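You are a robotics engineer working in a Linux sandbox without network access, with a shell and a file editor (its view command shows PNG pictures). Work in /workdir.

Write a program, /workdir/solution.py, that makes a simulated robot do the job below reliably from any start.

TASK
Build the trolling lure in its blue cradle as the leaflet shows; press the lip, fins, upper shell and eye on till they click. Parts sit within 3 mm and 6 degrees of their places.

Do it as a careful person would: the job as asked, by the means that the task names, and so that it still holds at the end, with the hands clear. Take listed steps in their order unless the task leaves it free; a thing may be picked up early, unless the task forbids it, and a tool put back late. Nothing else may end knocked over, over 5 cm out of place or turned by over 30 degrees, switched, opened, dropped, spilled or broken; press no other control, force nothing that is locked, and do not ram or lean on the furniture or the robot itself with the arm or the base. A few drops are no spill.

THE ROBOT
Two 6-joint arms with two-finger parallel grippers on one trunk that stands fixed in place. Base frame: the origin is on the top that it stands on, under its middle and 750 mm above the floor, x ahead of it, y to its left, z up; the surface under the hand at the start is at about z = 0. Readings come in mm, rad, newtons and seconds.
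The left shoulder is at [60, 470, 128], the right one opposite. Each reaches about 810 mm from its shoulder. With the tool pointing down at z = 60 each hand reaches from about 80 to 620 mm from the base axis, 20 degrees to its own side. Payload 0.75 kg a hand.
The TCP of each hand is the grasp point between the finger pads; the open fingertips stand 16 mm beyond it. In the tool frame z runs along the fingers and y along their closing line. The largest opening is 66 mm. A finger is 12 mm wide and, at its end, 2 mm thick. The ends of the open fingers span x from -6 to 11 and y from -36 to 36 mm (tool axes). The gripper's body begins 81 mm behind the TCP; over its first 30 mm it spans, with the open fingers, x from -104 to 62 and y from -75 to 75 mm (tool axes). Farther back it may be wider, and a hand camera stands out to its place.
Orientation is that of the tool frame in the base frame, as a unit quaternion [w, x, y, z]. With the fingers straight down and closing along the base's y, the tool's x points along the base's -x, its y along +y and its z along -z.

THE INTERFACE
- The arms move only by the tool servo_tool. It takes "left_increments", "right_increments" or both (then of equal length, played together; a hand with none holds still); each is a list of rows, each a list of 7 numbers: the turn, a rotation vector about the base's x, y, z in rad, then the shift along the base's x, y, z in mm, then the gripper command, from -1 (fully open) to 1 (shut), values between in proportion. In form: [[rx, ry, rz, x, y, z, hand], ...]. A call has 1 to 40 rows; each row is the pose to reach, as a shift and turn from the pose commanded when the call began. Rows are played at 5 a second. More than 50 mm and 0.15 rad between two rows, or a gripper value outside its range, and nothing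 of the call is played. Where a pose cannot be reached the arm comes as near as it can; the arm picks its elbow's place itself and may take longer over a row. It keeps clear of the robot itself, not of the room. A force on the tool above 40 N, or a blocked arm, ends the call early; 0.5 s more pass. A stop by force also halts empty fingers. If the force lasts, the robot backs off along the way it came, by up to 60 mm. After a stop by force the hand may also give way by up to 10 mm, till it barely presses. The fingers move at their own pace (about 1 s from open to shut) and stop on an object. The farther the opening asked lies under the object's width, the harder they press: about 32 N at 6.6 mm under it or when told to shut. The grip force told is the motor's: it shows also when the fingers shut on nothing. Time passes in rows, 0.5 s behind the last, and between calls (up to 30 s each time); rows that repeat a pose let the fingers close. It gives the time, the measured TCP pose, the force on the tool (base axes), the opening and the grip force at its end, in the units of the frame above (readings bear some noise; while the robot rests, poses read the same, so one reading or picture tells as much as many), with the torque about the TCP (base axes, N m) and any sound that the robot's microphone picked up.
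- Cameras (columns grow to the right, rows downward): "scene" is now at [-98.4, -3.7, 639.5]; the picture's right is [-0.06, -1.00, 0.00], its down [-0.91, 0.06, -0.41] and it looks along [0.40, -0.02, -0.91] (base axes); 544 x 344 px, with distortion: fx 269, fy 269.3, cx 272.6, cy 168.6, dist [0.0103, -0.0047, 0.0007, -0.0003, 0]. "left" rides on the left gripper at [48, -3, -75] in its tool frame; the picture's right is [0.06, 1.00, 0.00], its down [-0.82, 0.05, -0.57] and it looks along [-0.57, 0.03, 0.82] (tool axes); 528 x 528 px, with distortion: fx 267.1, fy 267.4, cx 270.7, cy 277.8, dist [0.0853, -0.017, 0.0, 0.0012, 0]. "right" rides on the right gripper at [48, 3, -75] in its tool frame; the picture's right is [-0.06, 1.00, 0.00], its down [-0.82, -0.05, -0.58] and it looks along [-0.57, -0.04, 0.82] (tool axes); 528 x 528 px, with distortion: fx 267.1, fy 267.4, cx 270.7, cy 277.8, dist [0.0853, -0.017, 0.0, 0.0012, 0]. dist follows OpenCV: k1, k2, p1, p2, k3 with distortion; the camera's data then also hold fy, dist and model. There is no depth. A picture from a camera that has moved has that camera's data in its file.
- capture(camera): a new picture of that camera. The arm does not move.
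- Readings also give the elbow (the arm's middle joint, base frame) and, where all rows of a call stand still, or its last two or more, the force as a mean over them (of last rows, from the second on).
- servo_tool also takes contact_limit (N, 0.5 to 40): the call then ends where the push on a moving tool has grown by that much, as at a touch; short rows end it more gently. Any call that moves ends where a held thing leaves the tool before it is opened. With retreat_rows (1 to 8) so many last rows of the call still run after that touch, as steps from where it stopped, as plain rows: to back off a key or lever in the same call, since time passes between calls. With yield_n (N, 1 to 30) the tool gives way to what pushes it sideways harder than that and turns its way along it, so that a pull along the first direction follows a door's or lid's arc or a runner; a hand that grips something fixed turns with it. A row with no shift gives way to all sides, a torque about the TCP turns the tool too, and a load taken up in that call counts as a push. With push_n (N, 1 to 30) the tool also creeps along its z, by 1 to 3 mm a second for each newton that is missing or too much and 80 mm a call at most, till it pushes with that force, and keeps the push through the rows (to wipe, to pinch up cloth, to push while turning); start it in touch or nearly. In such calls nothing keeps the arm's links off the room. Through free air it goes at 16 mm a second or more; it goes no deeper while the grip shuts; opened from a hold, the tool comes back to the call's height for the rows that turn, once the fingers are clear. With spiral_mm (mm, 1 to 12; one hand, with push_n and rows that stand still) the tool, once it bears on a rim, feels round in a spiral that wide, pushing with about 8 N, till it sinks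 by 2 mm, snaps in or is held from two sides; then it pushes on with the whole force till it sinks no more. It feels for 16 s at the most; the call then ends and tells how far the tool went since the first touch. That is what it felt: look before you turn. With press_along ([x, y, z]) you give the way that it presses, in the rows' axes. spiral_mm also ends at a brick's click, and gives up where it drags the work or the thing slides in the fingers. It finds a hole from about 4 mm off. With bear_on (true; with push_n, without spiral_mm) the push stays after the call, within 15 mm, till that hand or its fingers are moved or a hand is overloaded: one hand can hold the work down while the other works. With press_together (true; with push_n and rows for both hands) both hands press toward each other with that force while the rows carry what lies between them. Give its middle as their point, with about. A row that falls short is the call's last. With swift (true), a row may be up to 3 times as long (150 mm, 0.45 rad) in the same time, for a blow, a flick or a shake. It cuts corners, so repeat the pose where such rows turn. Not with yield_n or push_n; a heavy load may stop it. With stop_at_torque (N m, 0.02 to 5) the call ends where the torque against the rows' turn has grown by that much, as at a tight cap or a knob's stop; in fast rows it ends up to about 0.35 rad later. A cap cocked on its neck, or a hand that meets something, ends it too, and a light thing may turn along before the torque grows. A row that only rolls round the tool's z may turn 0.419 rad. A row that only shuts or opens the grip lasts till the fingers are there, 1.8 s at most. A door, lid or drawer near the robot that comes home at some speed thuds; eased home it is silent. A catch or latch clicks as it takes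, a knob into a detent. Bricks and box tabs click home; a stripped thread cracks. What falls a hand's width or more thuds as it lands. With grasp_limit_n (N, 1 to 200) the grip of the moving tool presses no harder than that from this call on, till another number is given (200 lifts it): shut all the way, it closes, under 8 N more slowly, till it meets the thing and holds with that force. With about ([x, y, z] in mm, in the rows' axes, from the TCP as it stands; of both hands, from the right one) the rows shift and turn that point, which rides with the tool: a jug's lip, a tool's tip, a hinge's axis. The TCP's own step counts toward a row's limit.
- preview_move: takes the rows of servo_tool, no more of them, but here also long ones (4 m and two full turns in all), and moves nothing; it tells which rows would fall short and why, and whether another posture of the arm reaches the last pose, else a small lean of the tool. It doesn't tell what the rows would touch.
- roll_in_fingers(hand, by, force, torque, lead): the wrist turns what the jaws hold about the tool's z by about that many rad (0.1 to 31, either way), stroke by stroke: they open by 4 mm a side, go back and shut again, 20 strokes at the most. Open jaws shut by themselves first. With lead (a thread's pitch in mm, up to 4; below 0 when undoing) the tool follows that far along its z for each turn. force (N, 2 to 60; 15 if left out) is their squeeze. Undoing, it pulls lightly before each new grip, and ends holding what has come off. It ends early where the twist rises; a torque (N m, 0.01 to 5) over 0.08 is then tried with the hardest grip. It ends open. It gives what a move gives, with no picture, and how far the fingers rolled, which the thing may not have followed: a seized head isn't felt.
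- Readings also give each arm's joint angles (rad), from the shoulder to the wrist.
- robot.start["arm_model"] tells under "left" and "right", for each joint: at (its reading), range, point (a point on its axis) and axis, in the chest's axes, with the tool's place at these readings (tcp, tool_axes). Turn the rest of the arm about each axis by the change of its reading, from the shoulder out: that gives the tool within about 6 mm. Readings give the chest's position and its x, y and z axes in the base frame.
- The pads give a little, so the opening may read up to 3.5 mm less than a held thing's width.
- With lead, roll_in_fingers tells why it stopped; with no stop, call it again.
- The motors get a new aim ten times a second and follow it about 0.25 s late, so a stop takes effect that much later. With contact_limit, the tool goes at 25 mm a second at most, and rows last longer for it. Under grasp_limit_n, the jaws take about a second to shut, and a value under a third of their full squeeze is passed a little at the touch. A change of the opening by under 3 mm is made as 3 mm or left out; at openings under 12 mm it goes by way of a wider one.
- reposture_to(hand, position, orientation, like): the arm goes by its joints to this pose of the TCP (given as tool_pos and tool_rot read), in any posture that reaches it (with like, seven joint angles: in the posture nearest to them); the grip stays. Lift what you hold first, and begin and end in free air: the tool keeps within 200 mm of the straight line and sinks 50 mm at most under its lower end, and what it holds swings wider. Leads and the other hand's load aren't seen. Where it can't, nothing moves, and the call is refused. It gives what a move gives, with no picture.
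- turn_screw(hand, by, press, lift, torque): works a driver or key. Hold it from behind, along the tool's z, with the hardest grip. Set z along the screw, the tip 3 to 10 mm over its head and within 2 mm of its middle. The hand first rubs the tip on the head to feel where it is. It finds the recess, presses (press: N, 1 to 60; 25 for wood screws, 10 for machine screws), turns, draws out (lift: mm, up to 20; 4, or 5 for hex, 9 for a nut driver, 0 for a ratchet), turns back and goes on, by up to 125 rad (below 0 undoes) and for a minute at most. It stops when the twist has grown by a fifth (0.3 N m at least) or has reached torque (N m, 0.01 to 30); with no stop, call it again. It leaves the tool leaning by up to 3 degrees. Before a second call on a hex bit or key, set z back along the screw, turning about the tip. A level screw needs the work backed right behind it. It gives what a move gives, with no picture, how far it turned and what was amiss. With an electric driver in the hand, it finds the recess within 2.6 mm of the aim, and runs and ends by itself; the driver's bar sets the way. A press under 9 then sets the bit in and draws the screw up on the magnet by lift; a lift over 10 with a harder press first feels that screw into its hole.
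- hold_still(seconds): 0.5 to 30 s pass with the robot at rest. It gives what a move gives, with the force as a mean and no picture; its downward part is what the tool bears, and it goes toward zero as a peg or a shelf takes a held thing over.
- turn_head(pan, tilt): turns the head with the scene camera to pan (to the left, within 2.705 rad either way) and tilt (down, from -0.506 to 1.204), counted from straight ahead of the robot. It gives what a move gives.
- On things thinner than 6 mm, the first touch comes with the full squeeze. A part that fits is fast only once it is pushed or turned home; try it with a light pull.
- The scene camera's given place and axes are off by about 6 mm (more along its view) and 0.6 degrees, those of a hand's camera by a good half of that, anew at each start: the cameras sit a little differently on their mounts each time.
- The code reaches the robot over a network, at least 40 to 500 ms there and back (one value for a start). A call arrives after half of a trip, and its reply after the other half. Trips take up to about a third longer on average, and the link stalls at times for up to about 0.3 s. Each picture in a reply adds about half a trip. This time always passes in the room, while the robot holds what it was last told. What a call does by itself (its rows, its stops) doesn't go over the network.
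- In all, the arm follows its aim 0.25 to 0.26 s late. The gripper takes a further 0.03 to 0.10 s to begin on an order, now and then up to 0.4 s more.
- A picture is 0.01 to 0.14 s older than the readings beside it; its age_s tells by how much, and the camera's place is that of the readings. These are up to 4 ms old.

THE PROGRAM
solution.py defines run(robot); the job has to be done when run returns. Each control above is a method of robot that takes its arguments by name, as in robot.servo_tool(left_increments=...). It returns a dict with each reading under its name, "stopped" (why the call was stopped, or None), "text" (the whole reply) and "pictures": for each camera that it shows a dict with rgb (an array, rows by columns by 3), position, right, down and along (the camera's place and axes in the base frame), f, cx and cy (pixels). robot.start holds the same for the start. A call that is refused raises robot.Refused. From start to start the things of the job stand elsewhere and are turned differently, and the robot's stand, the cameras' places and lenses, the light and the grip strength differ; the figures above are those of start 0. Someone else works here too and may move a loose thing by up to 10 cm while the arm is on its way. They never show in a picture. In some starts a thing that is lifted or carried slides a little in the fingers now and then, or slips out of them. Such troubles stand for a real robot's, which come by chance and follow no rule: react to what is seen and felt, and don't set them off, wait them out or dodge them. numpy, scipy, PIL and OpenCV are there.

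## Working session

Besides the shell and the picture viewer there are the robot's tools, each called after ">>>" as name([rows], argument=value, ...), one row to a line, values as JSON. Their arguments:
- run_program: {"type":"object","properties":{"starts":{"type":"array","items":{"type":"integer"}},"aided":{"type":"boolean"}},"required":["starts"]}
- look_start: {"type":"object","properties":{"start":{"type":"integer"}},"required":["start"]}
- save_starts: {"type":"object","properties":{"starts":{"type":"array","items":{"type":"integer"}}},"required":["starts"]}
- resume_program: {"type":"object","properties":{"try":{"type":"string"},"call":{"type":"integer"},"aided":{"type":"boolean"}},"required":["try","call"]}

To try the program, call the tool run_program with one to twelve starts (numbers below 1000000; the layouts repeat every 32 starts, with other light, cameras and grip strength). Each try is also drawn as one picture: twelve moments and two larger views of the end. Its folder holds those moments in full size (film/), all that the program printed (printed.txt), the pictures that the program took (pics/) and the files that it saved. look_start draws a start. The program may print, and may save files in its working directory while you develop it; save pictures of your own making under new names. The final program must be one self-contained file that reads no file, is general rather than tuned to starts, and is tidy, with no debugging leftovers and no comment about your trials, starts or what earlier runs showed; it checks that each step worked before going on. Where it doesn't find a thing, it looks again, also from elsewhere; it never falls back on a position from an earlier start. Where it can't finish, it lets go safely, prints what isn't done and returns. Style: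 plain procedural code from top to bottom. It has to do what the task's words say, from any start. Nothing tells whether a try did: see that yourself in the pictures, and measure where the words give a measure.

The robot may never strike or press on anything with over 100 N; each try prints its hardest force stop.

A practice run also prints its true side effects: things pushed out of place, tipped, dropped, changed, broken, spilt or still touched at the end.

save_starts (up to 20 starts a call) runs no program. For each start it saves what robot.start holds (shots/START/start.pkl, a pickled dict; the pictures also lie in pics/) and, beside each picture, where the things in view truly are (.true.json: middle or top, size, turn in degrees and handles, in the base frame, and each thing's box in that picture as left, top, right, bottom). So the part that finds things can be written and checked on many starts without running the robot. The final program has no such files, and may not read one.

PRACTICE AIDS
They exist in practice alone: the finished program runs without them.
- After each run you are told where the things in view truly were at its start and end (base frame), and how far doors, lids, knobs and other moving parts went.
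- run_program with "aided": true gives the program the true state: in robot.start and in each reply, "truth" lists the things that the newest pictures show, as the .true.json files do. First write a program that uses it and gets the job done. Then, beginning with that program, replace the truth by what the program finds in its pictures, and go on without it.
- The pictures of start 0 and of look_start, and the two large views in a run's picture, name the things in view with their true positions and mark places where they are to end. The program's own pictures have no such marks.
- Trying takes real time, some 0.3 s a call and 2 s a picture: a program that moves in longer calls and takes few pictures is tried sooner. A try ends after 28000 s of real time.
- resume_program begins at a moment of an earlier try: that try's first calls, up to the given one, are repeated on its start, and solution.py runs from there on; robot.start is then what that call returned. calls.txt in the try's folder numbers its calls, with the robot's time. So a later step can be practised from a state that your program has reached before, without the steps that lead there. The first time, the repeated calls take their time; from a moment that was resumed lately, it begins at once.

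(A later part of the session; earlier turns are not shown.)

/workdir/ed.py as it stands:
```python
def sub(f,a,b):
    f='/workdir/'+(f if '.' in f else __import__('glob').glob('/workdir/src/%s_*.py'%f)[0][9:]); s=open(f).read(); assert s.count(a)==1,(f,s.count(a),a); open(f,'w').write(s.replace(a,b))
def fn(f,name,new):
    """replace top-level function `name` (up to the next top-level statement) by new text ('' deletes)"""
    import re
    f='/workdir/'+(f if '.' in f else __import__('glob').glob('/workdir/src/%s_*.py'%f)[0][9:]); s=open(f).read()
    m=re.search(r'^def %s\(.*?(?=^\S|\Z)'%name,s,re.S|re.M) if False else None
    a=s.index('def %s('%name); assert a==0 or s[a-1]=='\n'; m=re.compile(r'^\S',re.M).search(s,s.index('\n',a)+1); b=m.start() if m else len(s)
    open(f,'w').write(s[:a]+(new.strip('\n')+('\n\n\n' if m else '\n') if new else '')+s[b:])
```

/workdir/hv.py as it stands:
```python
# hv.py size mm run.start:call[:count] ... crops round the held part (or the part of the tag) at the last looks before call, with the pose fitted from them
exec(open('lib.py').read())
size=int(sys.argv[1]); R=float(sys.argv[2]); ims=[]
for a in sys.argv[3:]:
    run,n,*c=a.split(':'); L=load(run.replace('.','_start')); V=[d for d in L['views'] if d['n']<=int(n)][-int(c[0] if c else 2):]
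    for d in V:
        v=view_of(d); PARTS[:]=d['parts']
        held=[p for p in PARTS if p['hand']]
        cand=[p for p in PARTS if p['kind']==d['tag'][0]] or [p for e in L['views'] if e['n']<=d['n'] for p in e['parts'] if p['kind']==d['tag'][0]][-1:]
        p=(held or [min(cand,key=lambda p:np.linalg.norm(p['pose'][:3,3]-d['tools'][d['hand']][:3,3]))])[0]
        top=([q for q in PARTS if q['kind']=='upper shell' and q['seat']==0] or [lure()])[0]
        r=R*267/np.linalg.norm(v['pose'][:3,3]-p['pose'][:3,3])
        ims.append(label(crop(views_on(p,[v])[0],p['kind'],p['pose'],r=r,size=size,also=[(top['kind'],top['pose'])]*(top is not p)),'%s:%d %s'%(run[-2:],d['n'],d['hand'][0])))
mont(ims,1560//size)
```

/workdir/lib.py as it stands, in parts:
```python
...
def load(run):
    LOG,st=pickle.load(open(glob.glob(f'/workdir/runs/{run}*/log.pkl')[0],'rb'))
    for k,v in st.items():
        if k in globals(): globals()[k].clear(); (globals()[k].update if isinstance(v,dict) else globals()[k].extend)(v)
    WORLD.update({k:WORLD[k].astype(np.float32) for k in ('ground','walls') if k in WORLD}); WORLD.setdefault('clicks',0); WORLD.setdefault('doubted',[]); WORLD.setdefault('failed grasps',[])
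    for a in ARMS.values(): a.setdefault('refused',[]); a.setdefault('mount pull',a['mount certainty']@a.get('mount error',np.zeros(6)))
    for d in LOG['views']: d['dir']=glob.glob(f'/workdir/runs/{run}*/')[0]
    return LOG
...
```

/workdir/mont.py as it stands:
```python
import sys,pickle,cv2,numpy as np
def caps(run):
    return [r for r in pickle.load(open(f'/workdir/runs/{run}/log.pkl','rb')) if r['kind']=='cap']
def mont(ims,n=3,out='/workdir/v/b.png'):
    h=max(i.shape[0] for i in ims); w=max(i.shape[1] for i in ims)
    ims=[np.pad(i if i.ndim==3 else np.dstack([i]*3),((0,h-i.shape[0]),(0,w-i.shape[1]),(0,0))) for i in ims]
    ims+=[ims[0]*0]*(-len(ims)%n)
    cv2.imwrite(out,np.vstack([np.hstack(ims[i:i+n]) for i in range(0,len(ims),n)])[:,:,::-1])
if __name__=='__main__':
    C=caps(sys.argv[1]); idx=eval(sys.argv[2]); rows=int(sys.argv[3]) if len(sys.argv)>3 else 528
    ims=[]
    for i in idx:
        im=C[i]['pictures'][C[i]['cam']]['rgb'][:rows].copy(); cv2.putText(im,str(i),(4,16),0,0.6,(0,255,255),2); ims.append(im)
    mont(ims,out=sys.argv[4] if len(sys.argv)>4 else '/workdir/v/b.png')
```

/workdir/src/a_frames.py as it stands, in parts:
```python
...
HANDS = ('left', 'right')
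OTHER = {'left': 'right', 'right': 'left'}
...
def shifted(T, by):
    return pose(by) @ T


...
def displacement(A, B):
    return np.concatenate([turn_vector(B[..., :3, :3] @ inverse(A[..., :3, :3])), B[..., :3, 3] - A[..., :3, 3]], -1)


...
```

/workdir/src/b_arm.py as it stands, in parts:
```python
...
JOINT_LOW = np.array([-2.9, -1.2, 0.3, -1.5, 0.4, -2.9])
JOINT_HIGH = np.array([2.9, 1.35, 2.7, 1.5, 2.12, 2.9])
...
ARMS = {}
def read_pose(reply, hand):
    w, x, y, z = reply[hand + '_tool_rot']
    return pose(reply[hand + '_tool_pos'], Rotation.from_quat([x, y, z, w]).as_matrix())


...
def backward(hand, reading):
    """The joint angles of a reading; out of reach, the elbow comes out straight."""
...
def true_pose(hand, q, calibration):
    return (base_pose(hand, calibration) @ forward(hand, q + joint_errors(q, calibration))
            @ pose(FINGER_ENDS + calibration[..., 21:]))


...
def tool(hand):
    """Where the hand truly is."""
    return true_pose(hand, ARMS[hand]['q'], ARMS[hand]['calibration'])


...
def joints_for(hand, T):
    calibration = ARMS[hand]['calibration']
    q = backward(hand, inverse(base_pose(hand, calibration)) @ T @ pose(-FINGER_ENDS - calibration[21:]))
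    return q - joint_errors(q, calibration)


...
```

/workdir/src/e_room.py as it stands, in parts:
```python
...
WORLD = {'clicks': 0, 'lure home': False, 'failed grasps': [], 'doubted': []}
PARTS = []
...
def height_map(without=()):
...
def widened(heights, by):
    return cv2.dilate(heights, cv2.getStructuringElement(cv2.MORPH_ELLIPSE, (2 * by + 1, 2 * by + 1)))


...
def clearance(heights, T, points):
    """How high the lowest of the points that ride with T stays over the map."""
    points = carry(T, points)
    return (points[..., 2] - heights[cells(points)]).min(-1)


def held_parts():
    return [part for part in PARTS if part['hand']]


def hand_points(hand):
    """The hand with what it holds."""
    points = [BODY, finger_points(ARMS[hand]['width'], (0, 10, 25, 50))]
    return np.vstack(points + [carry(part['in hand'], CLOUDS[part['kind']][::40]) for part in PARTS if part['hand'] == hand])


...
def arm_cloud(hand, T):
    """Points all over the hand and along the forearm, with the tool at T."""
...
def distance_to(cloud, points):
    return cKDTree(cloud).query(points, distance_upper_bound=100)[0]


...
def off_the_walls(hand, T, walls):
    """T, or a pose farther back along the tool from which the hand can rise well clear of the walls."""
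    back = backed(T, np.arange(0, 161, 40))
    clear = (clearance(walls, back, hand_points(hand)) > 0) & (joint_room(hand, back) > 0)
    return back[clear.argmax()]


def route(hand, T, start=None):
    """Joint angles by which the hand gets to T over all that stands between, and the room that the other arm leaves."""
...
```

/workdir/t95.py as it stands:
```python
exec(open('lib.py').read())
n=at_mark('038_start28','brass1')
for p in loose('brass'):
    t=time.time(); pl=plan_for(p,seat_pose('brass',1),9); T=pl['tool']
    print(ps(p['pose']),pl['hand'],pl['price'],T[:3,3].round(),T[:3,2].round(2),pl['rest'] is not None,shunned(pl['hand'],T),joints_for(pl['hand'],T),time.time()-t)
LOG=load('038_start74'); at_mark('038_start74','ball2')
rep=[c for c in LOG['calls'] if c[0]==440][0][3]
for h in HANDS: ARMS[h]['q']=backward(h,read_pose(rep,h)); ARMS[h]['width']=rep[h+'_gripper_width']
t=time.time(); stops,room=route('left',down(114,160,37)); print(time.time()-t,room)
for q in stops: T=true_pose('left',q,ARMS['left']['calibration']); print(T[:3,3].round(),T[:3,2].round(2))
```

```bash
cd /workdir; cut -c1-200 runs/041_start55/trace.txt | head -30; python3 hv.py 300 45 041.55:737:6
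```

```text
736 ===== swivel 2
738 TRUE (array([-89., -50., 44.]), -179.0, 27) (array([-72., 1., 34.]), -90.0, 0)
738 seat [ 0.1 -0.2 0.2] r[-0.1 0.3 0.4] 0.39 2
738 rolled [-0. 0. 0.] r[-0. 30. -0.]
743 seat [0. 0. 0.] r[ 0. -0. -0.] 0.00 0
750 seat [-0.3 -0.1 -0.3] r[ 0. -0.2 -0.2] 0.47 2
750 rolled [-0. 0. 0.] r[-0. 30. -0.]
762 poke [-0.43 -1.02 -1.74] [0.07 2.1 1. ]
764 seat [0. 0. 0.] r[ 0. -0. -0.] 0.00 0
772 seat [0.2 0.2 0.1] r[-0. 0.1 -0.5] 0.47 2
772 TRUE (array([-89., -51., 44.]), -177.0, 0) (array([-72., 1., 34.]), -90.0, 0)
```

View /workdir/v/b.png

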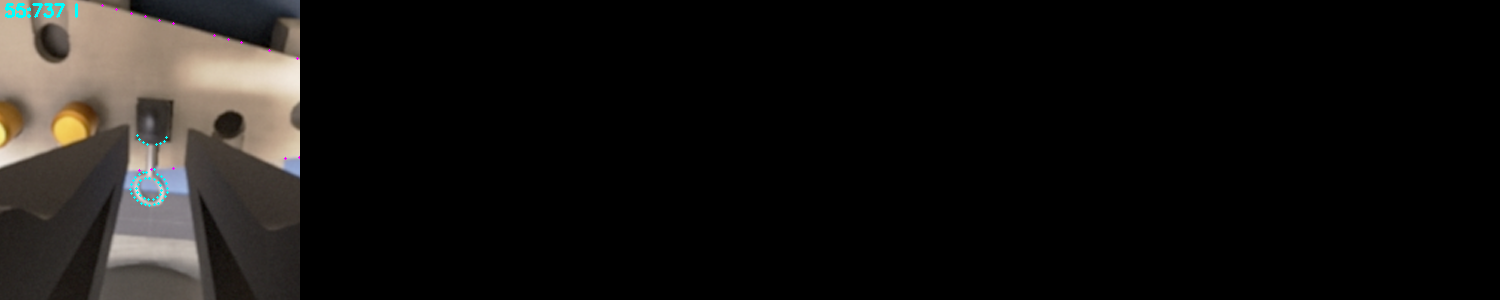

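```bash
cd /workdir; cat > t96.py <<'E'
exec(open('lib.py').read())
LOG=load(sys.argv[1])
for n,name,args,rep in LOG['calls']:
    if int(sys.argv[2])<=n<=int(sys.argv[3]) and name=='servo_tool':
        k=[v for k,v in args.items() if k.endswith('increments')][0]; h={'l':'left','r':'right'}[k[0]]
        q=backward(h,read_pose(rep,h)); T=true_pose(h,q,ARMS[h]['calibration'])
        print(n,k[0],k[1],np.round(k[2],1)[3:6],T[:3,3].round(),'z',T[:3,2].round(2),'x',T[:3,0].round(2),np.round(rep[h+'_ft_force']),'w%.1f'%rep[h+'_gripper_width'],(rep['stopped'] or '')[:30],[l[-70:] for l in rep['text'].split('\n') if 'out of reach' in l] or '')
E
python3 t96.py 041_start55 737 764
```

```text
739 l 9 [ -2.   -3.7 159.1] [-76. -58. 241.] z [ 0.05  0.01 -1.  ] x [1.   0.   0.05] [-1.  7. -3.] w14.6  
740 l 28 [127.6 371.7 -12.4] [ 51. 313. 226.] z [-0.01  0.01 -1.  ] x [-0.9   0.43  0.01] [ 4. -1.  2.] w14.6  
741 l 5 [  1.5   1.9 -50.6] [ 51. 316. 176.] z [-0.  0. -1.] x [-0.91  0.42  0.  ] [ 2. -1.  1.] w14.6  
742 r 9 [ -1.4   2.5 157.9] [-190. -178.  222.] z [ 0.35  0.6  -0.72] x [-0.57  0.74  0.35] [ 0.  1. -3.] w0.0  
743 r 39 [ 95.5 148.   -6.4] [-142.  -95.  240.] z [ 0.29  0.16 -0.94] x [ 0.94 -0.21  0.25] [ 1. -4. -3.] w0.0  ["22: the arm would meet the robot's body; short by 4.0 mm and 0.07 rad)"]
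744 r 15 [ 48.7  29.8 -18.8] [-100.  -64.  218.] z [-0.01 -0.03 -1.  ] x [ 0.52  0.86 -0.03] [-1. -5. -2.] w66.0  
745 r 7 [  -0.8   -4.3 -120.6] [-100.  -66.   91.] z [-0.01 -0.01 -1.  ] x [ 0.5   0.86 -0.01] [1. 4. 1.] w66.0  
747 r 8 [ -1.1   1.8 138.5] [-99. -63. 222.] z [-0.01 -0.02 -1.  ] x [ 0.5   0.87 -0.02] [ 1. -1. -3.] w66.0  
748 r 22 [ 5.6 19.1  3.2] [-95. -44. 226.] z [ 0.02  0.21 -0.98] x [ 0.5  -0.85 -0.17] [1. 5. 2.] w66.0  
749 r 8 [   0.7   -2.8 -134. ] [-95. -49.  98.] z [ 0.    0.25 -0.97] x [ 0.49 -0.84 -0.22] [ 0.  4. -0.] w66.0  
751 r 9 [ -4.4   2.9 -30.9] [-100.  -54.   75.] z [ 0.01  0.   -1.  ] x [ 0. -1. -0.] [ 0. -5. -1.] w0.0  
752 r 6 [ -2.1   5.4 -10.6] [-103.  -49.   65.] z [ 0.01 -0.   -1.  ] x [ 0.01 -1.    0.  ] [-1. -4. -0.] w0.0  
753 r 4 [ 2.7 -4.5  3.5] [-103.  -50.   64.] z [ 0.01 -0.   -1.  ] x [ 0.01 -1.    0.  ] [0. 3. 0.] w0.0  
754 r 4 [ 3.3  2.5 -0.2] [-99. -49.  65.] z [ 0.01 -0.   -1.  ] x [ 0.01 -1.    0.  ] [-1. -5. -1.] w0.0  
755 r 4 [-3.1 -3.5  4.6] [-100.  -51.   64.] z [ 0.01 -0.01 -1.  ] x [ 0.01 -1.    0.01] [ 0.  4. -1.] w0.0  
756 r 6 [ -0.4   0.2 -15.8] [-100.  -51.   57.] z [ 0.01  0.   -1.  ] x [ 0.01 -1.   -0.  ] [1. 2. 1.] w0.0  
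757 r 5 [ 2.7 -1.1 -8.2] [-101.  -51.   51.] z [ 0.01  0.01 -1.  ] x [ 0.   -1.   -0.01] [-1.  0.  1.] w0.0  
758 r 3 [0.7 3.2 1.2] [-100.  -51.   49.] z [ 0.01  0.   -1.  ] x [ 0. -1. -0.] [-1. -5.  0.] w0.0  
759 r 3 [ 0.3  0.8 -0.7] [-100.  -50.   48.] z [ 0.01  0.   -1.  ] x [ 0. -1. -0.] [-1. -5. -0.] w0.0  
760 r 3 [-2.6  0.6  2.5] [-100.  -50.   50.] z [ 0.01  0.   -1.  ] x [ 0.01 -1.   -0.  ] [-1. -6. -1.] w0.0  
761 r 3 [-0.5 -3.  -2.2] [-100.  -50.   47.] z [ 0.01  0.   -1.  ] x [ 0.01 -1.   -0.  ] [1. 3. 1.] w0.0  
762 r 4 [ 1.  -0.7 -5.1] [-100.  -51.   43.] z [ 0.01  0.   -1.  ] x [ 0.01 -1.   -0.  ] [0. 2. 1.] w0.0  
763 r 6 [0.  0.3 1. ] [-100.  -51.   43.] z [ 0.01  0.   -1.  ] x [ 0.01 -1.   -0.  ] [-0. -2.  1.] w0.0  
764 r 11 [ 1.7  4.9 45. ] [-99. -48.  71.] z [ 0.   -0.01 -1.  ] x [-0.   -1.    0.01] [ 0.  0. -2.] w0.0  
```

```bash
cd /workdir; grep -n "raised(" src/*.py | cut -c1-80; cat > e87.py <<'E'
exec(open('ed.py').read())
fn('e','raised','''def at_least(T, axis, least):
    """Poses that are shifted along an axis, where they fall short of a value on it."""
    return shifted(T, np.multiply.outer(np.maximum(least - T[..., axis, 3], 0), np.eye(3)[axis]))


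def nearest_joints(hand, T):
    return np.clip(joints_for(hand, np.array(T)), JOINT_LOW, JOINT_HIGH)
''')
fn('e','route','''def route(hand, T, start=None):
    """Joint angles by which the hand gets to T over all that stands between, and the room that the other arm leaves.

    The ways that are tried lead straight there, then higher and higher, then farther from the camera's post."""
    heights, points = widened(height_map(held_parts()), 12), hand_points(hand)
    walls, ends = cv2.dilate(WORLD['walls'], np.ones((41, 41))), np.array([tool(hand) if start is None else start, T])
    free = np.array([off_the_walls(hand, end, walls) for end in ends])
    ways = [[ends]] + [[ends, free, at_least(free, 2, level)] for level in range(0, 240, 15)]
    detours = [stages + [at_least(stages[-1], 0, ARMS[hand]['base'][0, 3] + 220)] for stages in ways[8::4]]
    for stages in ways + detours + ways[-1:]:
        way = true_pose(hand, np.linspace(*nearest_joints(hand, stages[-1]), 60), ARMS[hand]['calibration'])
        off_ends = np.minimum(*[np.linalg.norm(displacement(way, way[k]) * ([100] * 3 + [1] * 3), axis=1) for k in (0, -1)])
        if (clearance(heights, way, points) > np.minimum(8 + off_ends / 3, 22)).all():
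            break
    other = arm_cloud(OTHER[hand], tool(OTHER[hand]))
    room = distance_to(other, np.vstack([arm_cloud(hand, on) for on in [*way[2::4], T]])).min()
    stops = nearest_joints(hand, [pair[0] for pair in stages] + [pair[1] for pair in stages[::-1]])
    return [q for before, q in zip(stops, stops[1:]) if not np.allclose(q, before)], room
''')
E
python3 e87.py; python3 t95.py; cat > t97.py <<'E'
exec(open('lib.py').read())
def show(run,n0,n1,h):
    LOG=load(run); c={c[0]:c for c in LOG['calls']}
    PARTS[:]=[d for d in LOG['views'] if d['n']<=n0][-1]['parts']
    rep=c[n0][3]
    for s in HANDS: ARMS[s]['q']=backward(s,read_pose(rep,s)); ARMS[s]['width']=rep[s+'_gripper_width']
    T=true_pose(h,backward(h,read_pose(c[n1][3],h)),ARMS[h]['calibration'])
    stops,room=route(h,T); print(run,room)
    for q in stops: T=true_pose(h,q,ARMS[h]['calibration']); print(T[:3,3].round(),T[:3,2].round(2),T[:3,0].round(2))
show('041_start55',741,751,'right'); show('041_start55',745,749,'right')
E
python3 t97.py
```

```text
src/e_room.py:126:def raised(hand, T, by):
src/e_room.py:143:        tops = [raised(hand, end, max(level - end[2, 3], 0)) f
src/e_room.py:150:    stops = [raised(hand, end, 0) for end in (start, ends[0])]
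[-62.8 320.1   5.4] r[-61.1  74.7  62.8] left 26.993476527971747 [-62. 323.   3.] [-0.02  0.   -1.  ] True 0.44337245617019794 [-0.76  0.01  2.36 -0.    0.8  -2.07] 1.20639967918396
0.10679817199707031 inf
[311. 236.  77.] [ 0.38 -0.66 -0.65]
[311. 236. 165.] [ 0.38 -0.66 -0.65]
[114. 160. 165.] [ 0. -0. -1.]
[114. 160.  37.] [ 0. -0. -1.]
041_start55 inf
[-188. -179.  105.] [ 0.35  0.6  -0.72] [-0.58  0.74  0.34]
[  10. -217.   80.] [ 0.36  0.42 -0.83] [-0.52  0.83  0.2 ]
[  7. -54. 105.] [ 0.01  0.   -1.  ] [ 0. -1. -0.]
[-100.  -54.  105.] [ 0.01  0.   -1.  ] [ 0. -1. -0.]
[-100.  -54.   75.] [ 0.01  0.   -1.  ] [ 0. -1. -0.]
041_start55 inf
[-100.  -66.  105.] [-0.01 -0.01 -1.  ] [ 0.5   0.86 -0.01]
[  7. -66. 105.] [-0.01 -0.01 -1.  ] [ 0.52  0.86 -0.01]
[  7. -49. 105.] [ 0.    0.25 -0.97] [ 0.49 -0.84 -0.22]
[-95. -49. 105.] [ 0.    0.25 -0.97] [ 0.49 -0.84 -0.22]
[-95. -49.  98.] [ 0.    0.25 -0.97] [ 0.49 -0.84 -0.22]
```

```bash
cd /workdir; sed -i 's/for stages in ways\[8::4\]\]/for stages in ways[11::3]]/' src/e_room.py; python3 t97.py; cat src/c_sight.py src/d_parts.py
```

```text
041_start55 inf
[-188. -179.  150.] [ 0.35  0.6  -0.72] [-0.58  0.74  0.34]
[   6. -185.  145.] [ 0.34  0.58 -0.74] [-0.58  0.75  0.32]
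[  7. -54. 150.] [ 0.01  0.   -1.  ] [ 0. -1. -0.]
[-100.  -54.  150.] [ 0.01  0.   -1.  ] [ 0. -1. -0.]
[-100.  -54.   75.] [ 0.01  0.   -1.  ] [ 0. -1. -0.]
041_start55 inf
[-100.  -66.  150.] [-0.01 -0.01 -1.  ] [ 0.5   0.86 -0.01]
[  7. -66. 150.] [-0.01 -0.01 -1.  ] [ 0.52  0.86 -0.01]
[  7. -49. 150.] [ 0.    0.25 -0.97] [ 0.49 -0.84 -0.22]
[-95. -49. 150.] [ 0.    0.25 -0.97] [ 0.49 -0.84 -0.22]
[-95. -49.  98.] [ 0.    0.25 -0.97] [ 0.49 -0.84 -0.22]


# ---------------------------------------------------------------- the kit's fixed parts

BRIGHT, DARK, LINE, EITHER = 1, -1, 0, 2      # what an edge has on its inner side
MAT_HALF, MAT_TOP = np.array([145.0, 310.0]), 10.0
# Flat tops as x, y, length along x, length along y, height.
PLATE = (-72, 3, 83.5, 245.5, 21.7)
CRADLE = pose((-72, 1.9, 44.2))      # where the lure lies in it
HOLDERS = ([(-105, y, 23, 23, 16) for y in (270, 220)] + [(-53, y, 21, 21, 16) for y in (270, 220)]
           + [(8, y, 18.6, 18.6, 20.8) for y in (270, 220, 170)] + [(22, y, 17, 18, 20.3) for y in (100, 38, -24)]
           + [(28, -120.8, 14, 38, 21.8), (28, -150.8, 14, 14, 24), (28, -231.7, 12, 12, 20)]
           + [(x, y, 16, 16, 22.5) for x, y in ((-24, -260.7), (-75, -197.3), (-105, -262.6))]
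           + [(x, y, 12, 12, 18) for x, y in ((-45, -257.6), (-55, -189.8), (-105, -237.7))])
POSTS = ([(-71, y, 12, 6, 41.5) for y in (111.5, -107.4)]
         + [(-72 + side * out, y, 7, 8, 40) for y, out in ((78, 26.1), (24, 30), (-36, 25.7), (-88, 17.3))
            for side in (-1, 1)])


def kit_edges():
    """Points on the kit's edges: place, outward direction, brighter side (0: a line), warm or cold."""
    rows = []
    tops = ([(top, 1, 1) for top in HOLDERS] + [(top, 1, 0) for top in POSTS]
            + [(PLATE, 1, -1), ((0, 0, *2 * MAT_HALF, MAT_TOP), -1, 0)])
    for (x, y, *size, z), bright, warm in tops:
        for axis in (0, 1):
            length = size[1 - axis]
            for along in np.linspace(-1, 1, int(max(3, min(length / 3, length / 8 + 6)))) * (length / 2 - 1.8):
                for out in (np.eye(3)[axis], -np.eye(3)[axis]):
                    rows.append([*(x, y, z) + out * size[axis] / 2 + along * np.eye(3)[1 - axis], *out, bright, warm])
    for x in np.arange(-135, 140, 20):
        for y in np.arange(-290, 300, 20):
            if abs(x - PLATE[0]) > 50 or abs(y - PLATE[1]) > 135:
                rows += [[x, y + 10, MAT_TOP, 1, 0, 0, 0, 0], [x + 10, y, MAT_TOP, 0, 1, 0, 0, 0]]
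    rows = np.array(rows)
    return rows[:, :3], rows[:, 3:6], rows[:, 6], rows[:, 7]


KIT_POINTS, KIT_OUTWARD, KIT_BRIGHT, KIT_WARM = kit_edges()


# ---------------------------------------------------------------- pictures

def picture_pose(picture):
    u, _, v = np.linalg.svd(np.array([picture['right'], picture['down'], picture['along']], float).T)
    return pose(picture['position'], u @ v)


def make_view(picture, T):
    rgb = np.asarray(picture['rgb'])
    white = cv2.GaussianBlur(np.log(rgb.min(2) + np.float32(12)), (0, 0), 0.8)
    glint = cv2.morphologyEx(white, cv2.MORPH_TOPHAT, np.ones((11, 11)))
    return {'rgb': rgb, 'pose': T, 'free': np.ones(rgb.shape[:2], np.uint8),
            'glint': np.clip(400 * (glint - 0.2), 0, 255).astype(np.uint8),
            'smooth': cv2.GaussianBlur(rgb.astype(np.uint16) * 64, (0, 0), 0.7),
            'focal': np.array([picture['f'], picture.get('fy', picture['f'])]),
            'centre': np.array([picture['cx'], picture['cy']]),
            'dist': np.array(picture.get('dist', [0.0] * 5), float)}


def project(view, points, T=None):
    seen = carry(inverse(view['pose'] if T is None else T), points)
    x, y = (seen[..., k] / np.maximum(seen[..., 2], 1.0) for k in (0, 1))
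    r2 = np.minimum(x * x + y * y, 3.0)
    k1, k2, p1, p2, k3 = view['dist']
    radial = 1 + r2 * (k1 + r2 * (k2 + r2 * k3))
    return np.stack([x * radial + 2 * p1 * x * y + p2 * (r2 + 2 * x * x),
                     y * radial + 2 * p2 * x * y + p1 * (r2 + 2 * y * y)], -1) * view['focal'] + view['centre']


def rays(view, pixels):
    flat = (np.asarray(pixels, float).reshape(-1, 1, 2) - view['centre']) / view['focal']
    flat = cv2.undistortPoints(flat, np.eye(3), view['dist']).reshape(-1, 2)
    return unit(np.c_[flat, np.ones(len(flat))]) @ view['pose'][:3, :3].T


def on_level(view, pixels, height):
    eye, along = view['pose'][:3, 3], rays(view, pixels)
    return eye + along * ((height - eye[2]) / np.minimum(along[:, 2], -1e-3))[:, None]


def sample(image, pixels, smooth=True):
    """The image at these pixels, and zero outside it."""
    flat = pixels.astype(np.float32).reshape(-1, 2)
    grid = np.resize(flat, (len(flat) // 1024 + 1, 1024, 2))
    values = cv2.remap(image, grid, None, cv2.INTER_LINEAR if smooth else cv2.INTER_NEAREST)
    return values.reshape(-1, *image.shape[2:])[:len(flat)].reshape(pixels.shape[:-1] + image.shape[2:])


def blot(mask, view, points, grow):
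    """Clears the mask where the hull of these points shows."""
    points = points[carry(inverse(view['pose']), points)[:, 2] > 0]
    if len(points) > 2:
        hull = cv2.convexHull(np.clip(project(view, points), -3000, 3000).round().astype(np.int32))
        cv2.fillConvexPoly(mask, hull, 0)
        cv2.polylines(mask, [hull], True, 0, grow)


def without(view, parts, grow=3):
    """The view, less what these parts cover."""
    free = view['free'].copy()
    for part in parts:
        for piece in SHAPES[part['kind']][0]:
            blot(free, view, carry(part['pose'], piece), grow)
    return dict(view, free=free)


def image_normals(view, points, along, outward):
    """Where edge points show, and the direction across the edge in the picture, pointing outward."""
    at, ahead, out = (project(view, points + step) for step in (0, 0.2 * along, 0.2 * outward))
    normal = unit((ahead - at)[:, ::-1] * [1, -1])
    return at, normal * np.where((normal * (out - at)).sum(1) < 0, -1, 1)[:, None]


def colours(view, pixels):
    return sample(view['smooth'], pixels) / np.float32(64)


def contrast(inside, outside, bright, tint):
    """How well the colours on two sides suit a kind of edge. Without a tint the strongest channel counts."""
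    step = inside.max(-1) - outside.max(-1) if tint is None else (inside - outside) @ np.float32(tint)
    return np.where(bright == EITHER, np.sqrt(np.square(inside - outside).mean(-1)), step * bright)


def find_edges(view, at, normal, bright, reach, tint=None):
    """The nearest strong edges or lines across the given pixels, and how much each counts."""
    steps = np.arange(-reach - 2.5, reach + 2.51, 0.5)
    aside = normal[:, ::-1] * [1, -1] * np.where(bright == LINE, 4.0, 1.0)[:, None]
    profile = sum(colours(view, (at + k * aside)[:, None] + steps[:, None] * normal[:, None])
                  for k in (-1, -0.5, 0, 0.5, 1)) / 5
    profile *= 60 / (profile.mean((1, 2), keepdims=True) + 12)
    value = profile.max(-1)
    strength = np.where(bright[:, None] == LINE, value[:, 4:-4] - (value[:, :-8] + value[:, 8:]) / 2,
                        contrast(profile[:, 2:-6], profile[:, 6:-2], bright[:, None], tint))
    before, here, after = strength[:, :-2], strength[:, 1:-1], strength[:, 2:]
    score = np.where((here >= before) & (here >= after), here, 0) * np.exp(-(steps[5:-5] / reach) ** 2)
    best = np.arange(len(at)), score.argmax(1)
    before, here, after = before[best], here[best], after[best]
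    offset = steps[5:-5][best[1]] + np.clip((before - after) / np.minimum(before - 2 * here + after, -1e-6) / 4, -.5, .5)
    weight = np.where(bright == LINE, np.clip((here - 1) / 6, 0, 0.5) * (here < 25), np.clip((here - 4) / 15, 0, 1))
    return at + normal * offset[:, None], weight * (score[best] > 0)


def fit_camera(view, edges, expected, doubt, reaches):
    """Moves the view till the edges lie on those in its picture; tells how sure that is and the share found."""
    prior = np.linalg.inv(doubt)
    for reach in reaches:
        at, normal = image_normals(view, *edges[:3])
        use = (sample(view['free'], at, False) > 0) & ((edges[3] != LINE) | (reach < 5))
        if use.sum() < 12:
            return np.zeros((6, 6)), 0.0, 0.0
        points, normal, bright = edges[0][use], normal[use], edges[3][use]
        found, weight = find_edges(view, at[use], normal, bright, reach)
        for _ in range(3):
            miss, J = slopes(lambda d: ((project(view, points, nudged(view['pose'], d)) - found) * normal).sum(-1),
                             np.zeros(6), POSE_NOISE / 10)
            W = weight / (1 + (4 * miss / reach) ** 2) ** 2 * 8 / reach
            H = J.T @ (J * W[:, None])
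            view['pose'] = nudged(view['pose'], -np.linalg.solve(
                H + prior, J.T @ (W * miss) + prior @ gap(expected, view['pose'])))
    agree = (weight / (1 + (miss / 0.7) ** 2))[bright != LINE].sum()
    return H, agree, agree / max((bright != LINE).sum(), 1)


def rough_camera_poses(view, count=6):
    """Turns of the camera that bring the wooden and blue edges near those in the picture."""
    at, normal = image_normals(view, KIT_POINTS, np.cross(UP, KIT_OUTWARD), KIT_OUTWARD)
    use = (KIT_WARM != 0) & (np.abs(at - view['centre']).max(1) < 290)
    warmth = cv2.GaussianBlur(view['rgb'][..., 0].astype(np.float32) - view['rgb'][..., 2], (0, 0), 3)
    rise = np.dstack([cv2.Sobel(warmth, cv2.CV_32F, *k) * view['free'] for k in ((1, 0), (0, 1))])
    J = slopes(lambda d: project(view, KIT_POINTS[use], view['pose'] @ pose(R=turn(d))), np.zeros(3), np.full(3, .01))[1]
    angles = np.radians(np.arange(-8.8, 8.9, 0.8))
    turns = np.stack(np.meshgrid(angles, angles, angles[1::2]), -1).reshape(-1, 3)
    fall = -(sample(rise, at[use] + np.einsum('nca,ka->knc', J, turns), False) * normal[use]).sum(-1)
    score = np.tanh(fall * KIT_WARM[use] / 25).sum(1)
    best = []
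    for _ in range(count):
        best.append(turns[score.argmax()])
        score[np.abs(turns - best[-1]).max(1) < 0.03] = -np.inf
    return view['pose'] @ pose(R=turn(best))


def loosened(certainty):
    """The certainty of a camera's pose, allowing for what no model of the arm holds."""
    noise = np.diag(POSE_NOISE ** 2)
    return np.linalg.inv(np.linalg.inv(certainty + np.linalg.inv(noise) / 1e4) + noise)


def look(robot, hand):
    """A picture of the hand's camera with its true pose. Each one improves the arm's calibration."""
    arm = ARMS[hand]
    picture, q = robot.capture(camera=hand)['pictures'][hand], arm['q']
    expected = lens_pose(hand, q, arm['calibration'])
    view = make_view(picture, expected)
    view['hand'], view['tool'] = hand, inverse(nudged(arm['mount'], arm['calibration'][15:21]))
    mask_fingers(view, arm['width'])
    for block in hand_blocks(ARMS[OTHER[hand]]['width']):
        blot(view['free'], view, carry(tool(OTHER[hand]), block), 5)
    free, view = view['free'], without(view, PARTS, 7)
    J = slopes(lambda c: gap(expected, lens_pose(hand, q, c)), arm['calibration'], CALIBRATION_SPREAD / 100)[1]
    doubt = J @ arm['doubt'] @ J.T + np.diag(POSE_NOISE ** 2)
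    edges = KIT_POINTS, np.cross(UP, KIT_OUTWARD), KIT_OUTWARD, KIT_BRIGHT
    blur = np.sqrt(np.trace(doubt[:3, :3]) + np.trace(doubt[3:, 3:]) / expected[2, 3] ** 2) * view['focal'][0]
    fits = []
    for start in [expected] + (list(rough_camera_poses(view)) if blur > 6 else []):
        view['pose'] = start
        reaches = (12, 8, 5, 3, 2) if blur > 3 else (4, 3, 2)
        fits.append((*fit_camera(view, edges, expected, doubt, reaches), view['pose']))
    certainty, agree, view['share'], view['pose'] = max(fits, key=lambda fit: fit[1])
    if blur > 3 and (agree < 50 or view['share'] < 0.45):
        view['pose'] = expected
    elif agree > 15:
        arm['sightings'].append((q, view['pose'], loosened(certainty)))
        calibrate(hand)
    return dict(view, free=free)


def mask_fingers(view, width):
    """Leaves out of the view's free part what the camera's own fingers hide, and the picture's rim."""
    view['free'][:6] = view['free'][-6:] = view['free'][:, :6] = view['free'][:, -6:] = 0
    for block in hand_blocks(width, [FINGER_BLOCKS[0], box((-28, 20), (6, 85), (-53, -80))])[:4]:
        blot(view['free'], dict(view, pose=inverse(view['tool'])), block,
             6 if ARMS[view['hand']]['mount certainty'].any() else 30)


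FINGER_BLOCKS = [np.vstack([box((-5.3, 5.5), (0, 1), 0), box((-24, 16.5), (5, 24), -53)]),
                 box((-28, 20), (6, 40), (-53, -97))]
BODY_BLOCKS = [box((-35, 30), (-75, 75), (-97, -130)), box((-108, -35), (-52, 52), (-97, -135)),
               box((30, 62), (-25, 25), (-82, -120)), box((-45, 45), (-45, 45), (-130, -220))]


def hand_blocks(width, finger=FINGER_BLOCKS):
    return [(block + [0, width / 2, 0]) * [1, side, 1] for block in finger for side in (1, -1)] + BODY_BLOCKS


def finger_edges(width):
    """The fingers' outline as their own camera sees it."""
    rows = []
    for side in (1, -1):
        rows += [[5.5 + .207 * back, side * (width / 2 - .7 + .432 * back), -back, .207, side * .432, -1, 1, side, 0]
                 for back in np.arange(3, 32, 2)]
        if width > 8:
            rows += [[-5.25 - .349 * back, side * (width / 2 + .098 * back), -back, -.349, 0, -1, 0, -side, 0]
                     for back in np.arange(2, 36, 3)]
            rows += [[x, side * width / 2, 0, 1, 0, 0, 0, -side, 0] for x in np.arange(-4, 4, 1.5)]
    rows = np.array(rows)
    return rows[:, :3], rows[:, 3:6], rows[:, 6:], -np.ones(len(rows))


def measure_fingers(view, hand):
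    """Learns from a picture of the empty fingers where their camera sits."""
    arm = ARMS[hand]
    expected = inverse(view['tool'])
    doubt = arm['doubt'][15:21, 15:21] + np.diag(POSE_NOISE ** 2)
    view = dict(view, pose=expected, free=np.ones_like(view['free']))
    certainty, _, share = fit_camera(view, finger_edges(arm['width']), expected, doubt, (10, 6, 4, 3, 2))
    if share > 0.5:
        arm['mount certainty'] += loosened(certainty)
        arm['mount pull'] += loosened(certainty) @ gap(arm['mount'], view['pose'])
        calibrate(hand)


def find_mat(picture):
    """The mat's pose in the base frame, from the blue cradle in a scene picture, or None."""
    view = make_view(picture, picture_pose(picture))
    xs, ys = np.arange(-50, 700, 2.0), np.arange(-500, 500, 2.0)
    ground = np.stack([*np.meshgrid(xs, ys, indexing='ij'), np.full((len(xs), len(ys)), PLATE[4])], -1)
    rgb = sample(view['rgb'], project(view, ground.reshape(-1, 3))).reshape(ground.shape).astype(np.float32)
    blue = cv2.GaussianBlur((rgb[..., 2] - rgb[..., 0]) / (rgb.sum(2) + 30), (0, 0), 1)
    blue -= np.median(blue[rgb.sum(2) > 0])
    fits = []
    for level in (0.06, 0.09, 0.12, 0.15):
        mask = cv2.morphologyEx((blue > level).astype(np.uint8), cv2.MORPH_CLOSE, np.ones((7, 7)))
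        for outline in cv2.findContours(mask, cv2.RETR_EXTERNAL, cv2.CHAIN_APPROX_SIMPLE)[0]:
            (column, row), size, angle = cv2.minAreaRect(outline)
            fits.append((np.abs(2 * np.sort(size) - PLATE[2:4]).sum(), row, column, angle + 90 * (size[1] > size[0])))
    if not fits or min(fits)[0] > 35:
        return None
    _, row, column, angle = min(fits)
    yaw = -np.radians((angle + 90) % 180 - 90)
    return pose((xs[0] + 2 * row, ys[0] + 2 * column, 0), spin(2, yaw)) @ pose((-PLATE[0], -PLATE[1], 0))


# ---------------------------------------------------------------- the parts
#
# A part is a union of convex pieces, given by their corners. The lure's frame lies in the middle of
# the face between its shells, with y toward the nose and x toward the back.

def prism(corners, half):
    return np.array([(x, y, z) for x, y in corners for z in (-half, half)], float)


def lathe(profile, count=20):
    """A body of revolution about z from (radius, height) pairs."""
    angle = np.arange(count) * 2 * np.pi / count
    grow = 2 / (1 + np.cos(np.pi / count))
    return np.vstack([np.c_[grow * r * np.cos(angle), grow * r * np.sin(angle), np.full(count, z)] for r, z in profile])


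def circle(x, y, z, radius, bright, facing=1):
    """Edge points on a circle. Each has a place, an outward direction, the way its face looks and its inner side."""
    angle = np.arange(16) * np.pi / 8
    out = np.c_[np.cos(angle), np.sin(angle), 0 * angle]
    return np.c_[[x, y, z] + radius * out, out, np.tile([0, 0, facing, bright], (16, 1))]


def on_both_ends(z, radius):
    return np.vstack([circle(0, 0, side * z, radius, EITHER, side) for side in (1, -1)])


def border(corners, z, bright, spacing=4):
    """Edge points round a counter-clockwise polygon."""
    rows = []
    for a, b in zip(np.array(corners, float), np.roll(corners, -1, 0)):
        count = int(np.linalg.norm(b - a) / spacing) + 1
        rows += [[*a + (b - a) * (k + 0.5) / count, z, *unit([b[1] - a[1], a[0] - b[0], 0]), *UP, bright]
                 for k in range(count)]
    return np.array(rows)


def lip_rim():
    """Both edges of the lip's narrow rim, which catches the light."""
    half = [(0, 7)] + [(y, z) for z, y in LIP_PADDLE]
    rows = border([(y, -z) for y, z in half] + half[::-1], 0, BRIGHT, 1.5)
    return np.array([[1.5 * side, y, z, side, 0, 0, 0, out_y, out_z, BRIGHT]
                     for y, z, _, out_y, out_z in rows[:, :5] for side in (1, -1)])


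SHELL_WIDTHS = [(-106.2, 11.1), (-79, 16.4), (-54, 20.7), (-29, 24.3), (-10, 26.1), (10, 26.9), (34, 27.4), (52, 26.8),
                (66, 25.6), (81, 22.3), (93, 17.9), (101, 12.8), (106.2, 8.3)]
SHELL_RIM = [(w, y) for y, w in SHELL_WIDTHS] + [(-w, y) for y, w in SHELL_WIDTHS[::-1]]


def on_dome(x, y):
    """The point of the upper shell's outside over (x, y)."""
    width = np.interp(y, *np.transpose(SHELL_WIDTHS))
    rise = np.maximum(1 - np.abs(x / (width - 0.6)) ** 2.8, 0) ** (1 / 2.8)
    return np.stack(np.broadcast_arrays(x, y, rise * (0.68 * width + 0.5)), -1)


ACROSS = np.outer((-1, 1), (1, .997, .98, .95, .9, .82, .72, .6, .45, .27, .1)).ravel()
DOME = np.vstack([on_dome((w - 0.6) * ACROSS, y) for y, w in SHELL_WIDTHS])


def stripe_marks():
    """The edges of the upper shell's black stripes."""
    rows = []
    for centre, width in ((-80.3, 9.8), (-57, 10), (-31.5, 10.1), (-4, 10.5), (23.5, 10.6), (48.9, 10.7)):
        x = np.interp(centre + 2, *np.transpose(SHELL_WIDTHS)) * np.array([-.72, -.6, -.2, 0, .3, .6])
        for side, bend in ((-1, (4.9, 3.7, .8, 0, -1.25, -3.2)), (1, (-1.4, -.9, -.1, 0, .15, .2))):
            y = centre + side * width / 2 + np.array(bend)
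            outward = side * unit(np.c_[-np.gradient(y, x), 1 + 0 * x, 0 * x])
            rows.append(np.c_[on_dome(x, y), outward, np.tile([*UP, DARK], (len(x), 1))])
    return np.vstack(rows)


SEATS = {
    'lead': [pose((-10, 40, 0)), pose((-10, 16, 0))],
    'brass': [pose((-9, -8, 0)), pose((-7, -30, 0))],
    'ball': [pose((11, y, 0)) for y in (60, 34, 8)],
    'swivel': [pose((2, 90, 0)), pose((-11, 64, 0), spin(2, np.pi / 2)), pose((-5, -52, 0), spin(2, np.pi / 2))],
    'lip': [pose((-9, 83, 0), spin(2, np.radians(40)))],
    'belly fin': [pose((-5, -74, 0))], 'back fin': [pose((13, -24, 0))], 'tail fin': [pose((0, -95, 0))],
    'upper shell': [pose()], 'eye': [pose((5.2, 80.3, 16))]}
HOLES = {'lead': 6.7, 'brass': 5.7, 'ball': 7.0, 'belly fin': 4.7, 'back fin': 4.7, 'tail fin': 4.7}
PEG = lathe([(3.7, -6), (4.5, -5.2), (4.5, 5.2), (3.7, 6)])
PEG_ENDS = on_both_ends(5.5, 4.2)
LIP_PADDLE = [(7, 16.5), (15.8, 24.5), (17.4, 36), (17.2, 41), (15, 45.6), (11.5, 48.4), (7, 49.5)]
TAIL_HALF = [(0, -13.3), (4.6, -13.3), (18.3, -33.3), (18.9, -35.5), (17.8, -38.2), (14.8, -39.6), (0, -35.8)]
RED, GREEN, YELLOW, AMBER, GREY = (1, -1, 0), (-.8, 1.3, -.5), (.5, .5, -1), (1.2, -.6, -.6), (.33, .34, .33)
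# pieces; the mix of colours that sets the part off, and its side of the outline; edges on its top
SHAPES = {
    'lower shell': ([DOME * [1, 1, -1]], GREY, None, np.vstack(
        [border(SHELL_RIM, 0, BRIGHT)] + [circle(*T[:3, 3], r, DARK) for kind, r in HOLES.items() for T in SEATS[kind]]
        + [border(carry(T, box((-5.3, 5.3), (-6.4, 6.4), 0))[[0, 1, 3, 2], :2], 0, DARK) for T in SEATS['swivel']]
        + [border(carry(SEATS['lip'][0], box((-1.7, 1.7), (-.2, 13), 0))[[0, 1, 3, 2], :2], 0, DARK)])),
    'upper shell': ([DOME], YELLOW, BRIGHT, np.vstack([stripe_marks(), circle(*SEATS['eye'][0][:3, 3], 3.2, EITHER)])),
    'lead': ([lathe([(5.4, -11), (6.5, -9.9), (6.5, 9.9), (5.4, 11)])], GREY, EITHER,
             np.vstack([on_both_ends(11, 5.4), on_both_ends(9.9, 6.5)])),
    'brass': ([lathe([(4.5, -10), (5.5, -9), (5.5, 9), (4.5, 10)])], YELLOW, BRIGHT,
              np.vstack([on_both_ends(10, 4.5), on_both_ends(9, 5.5)])),
    'ball': ([lathe([(6.04 * np.sin(a), 6.04 * np.cos(a)) for a in np.linspace(0, np.pi, 11)])], GREY, EITHER, None),
    'swivel': ([lathe([(3.6, -6), (4.7, -4), (5, 0), (4.7, 4), (3.6, 6)]) @ spin(0, np.pi / 2),
                lathe([(1.2, 6), (1.2, 18)], 8) @ spin(0, np.pi / 2),
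                lathe([(5, -1), (5.7, -.7), (6, 0), (5.7, .7), (5, 1)]) + [0, 23, 0]], GREY, EITHER,
               on_both_ends(0, 4) + 23 * np.eye(10)[1]),
    'lip': ([box((-1.5, 1.5), (0, 17), (-7, 7)),
             np.array([(x, y, side * z) for z, y in LIP_PADDLE for side in (-1, 1) for x in (-1.5, 1.5)])],
            GREY, EITHER, lip_rim()),
    'belly fin': ([PEG, box((-14.5, 0), (-4.5, 4.5), (-1.5, 1.5)),
                   prism([(-15.5, 7.2), (-11.3, -19.5), (-21.5, -21), (-23.5, -20.1), (-30.4, -8.5), (-30.8, -5.5),
                          (-29.4, -3.4)], 1.5)], RED, BRIGHT, PEG_ENDS),
    'back fin': ([PEG, box((0, 14), (-4.5, 4.5), (-1.5, 1.5)),
                  prism([(14.9, 23.7), (30.5, 15.7), (32.5, 13.7), (33.2, 11), (25.3, -22.8), (23.7, -25.6), (21, -27),
                         (10.5, -29.9)], 1.5)], GREEN, BRIGHT, PEG_ENDS),
    'tail fin': ([PEG, box((-4.5, 4.5), (-14, 0), (-1.5, 1.5)), prism(TAIL_HALF, 1.5),
                  prism(TAIL_HALF, 1.5) * [-1, 1, 1]], RED, BRIGHT, PEG_ENDS),
    'eye': ([lathe([(6.4, 0), (7, 1), (7, 4.5), (6, 7), (4, 8.5), (0, 9.3)]), lathe([(3, -5), (3, 0)])],
            AMBER, BRIGHT, circle(0, 0, 8.8, 3.2, DARK))}


def under_face(view, points):
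    """Which points the lower shell's face hides."""
    eye, points = carry(inverse(view['face']), view['pose'][None, :3, 3]), carry(inverse(view['face']), points)
    x, y, _ = (points + (eye - points) * (points[:, 2] / (points[:, 2] - eye[:, 2]))[:, None]).T
    return (points[:, 2] < 0.5) & (np.abs(x) < np.interp(y, *np.transpose(SHELL_WIDTHS), left=0, right=0))


def silhouette(kind, view, T):
    """Points of the part on its outline in a view, with their pixels, outward normals and kinds of edge."""
    pieces, _, bright, marks = SHAPES[kind]
    points, at, normal, hulls, owner = [], [], [], [], []
    for number, piece in enumerate(pieces if bright else []):
        pixels = project(view, carry(T, piece))
        order = cv2.convexHull(pixels.astype(np.float32), returnPoints=False).ravel()
        order = np.append(order, order[0])
        sides = np.diff(pixels[order], axis=0)
        length = np.r_[0, np.cumsum(np.linalg.norm(sides, axis=1))]
        count = int(np.clip(length[-1] / 3, 12, 120))
        walk = np.interp((np.arange(count) + 0.5) / count * length[-1], length, np.arange(len(length)))
        side, share = walk.astype(int), (walk % 1)[:, None]
        outward = unit(sides[:, ::-1] * [1, -1])
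        points.append(piece[order[side]] * (1 - share) + piece[order[side + 1]] * share)
        normal.append(outward[side])
        owner.append(np.full(count, number))
        hulls.append((outward, (outward * pixels[order[:-1]]).sum(1)))
    rows = np.zeros((0, 8))
    if bright:
        points, normal, owner = np.vstack(points), np.vstack(normal), np.concatenate(owner)
        at = project(view, carry(T, points))
        shown = np.all([((at + 1.5 * normal) @ outward.T - level).max(1) > 0 for outward, level in hulls], axis=0)
        rows = np.c_[points, at, normal, np.full(len(at), bright)][shown]
    if marks is not None:
        outward, facing = marks[:, 3:6] @ T[:3, :3].T, marks[:, 6:9] @ T[:3, :3].T
        at, normal = image_normals(view, carry(T, marks[:, :3]), np.cross(facing, outward), outward)
        shown = (facing @ unit(view['pose'][:3, 3] - T[:3, 3]) > 0.25) & (facing[:, 2] > 0.3)
        rows = np.vstack([rows, np.c_[marks[:, :3], at, normal, marks[:, 9]][shown]])
    rows = rows[sample(view['free'], rows[:, 3:5], False) > 0]
    if 'face' in view:
        rows = rows[~under_face(view, carry(T, rows[:, :3]))]
    return rows[:, :3], rows[:, 3:5], rows[:, 5:7], rows[:, 7]


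def fit_part(kind, views, T, spread, reaches=(6, 4, 3, 2, 2), expected=None):
    """The part's pose that best fits its edges in the views, and the share of them that was found.

    spread tells how far it may be from the expected pose: about and along the mat's axes, or as a covariance."""
    expected = T if expected is None else expected
    prior = np.linalg.inv(np.diag(np.square(spread)) if np.ndim(spread) == 1 else spread)
    share = 0.0
    for reach in reaches:
        terms = []
        for view in views:
            points, at, normal, bright = silhouette(kind, view, T)
            if len(points) > 3:
                terms.append((view, points, normal, *find_edges(view, at, normal, bright, reach, SHAPES[kind][1])))
        if not terms:
            return T, 0.0
        weight = np.concatenate([term[4] for term in terms])
        for _ in range(2):
            miss, J = slopes(lambda d: np.hstack([
                ((project(view, carry(displaced(T, d), points)) - found) * normal).sum(-1)
                for view, points, normal, found, _ in terms]), np.zeros(6), POSE_NOISE / 10)
            W = weight / (1 + (3 * miss / reach) ** 2) ** 2 * 4 / reach ** 2
            T = displaced(T, -np.linalg.solve(J.T @ (J * W[:, None]) + prior,
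                                              J.T @ (W * miss) + prior @ displacement(expected, T)))
        share = (weight / (1 + (miss / 0.9) ** 2)).mean()
    return T, share
```

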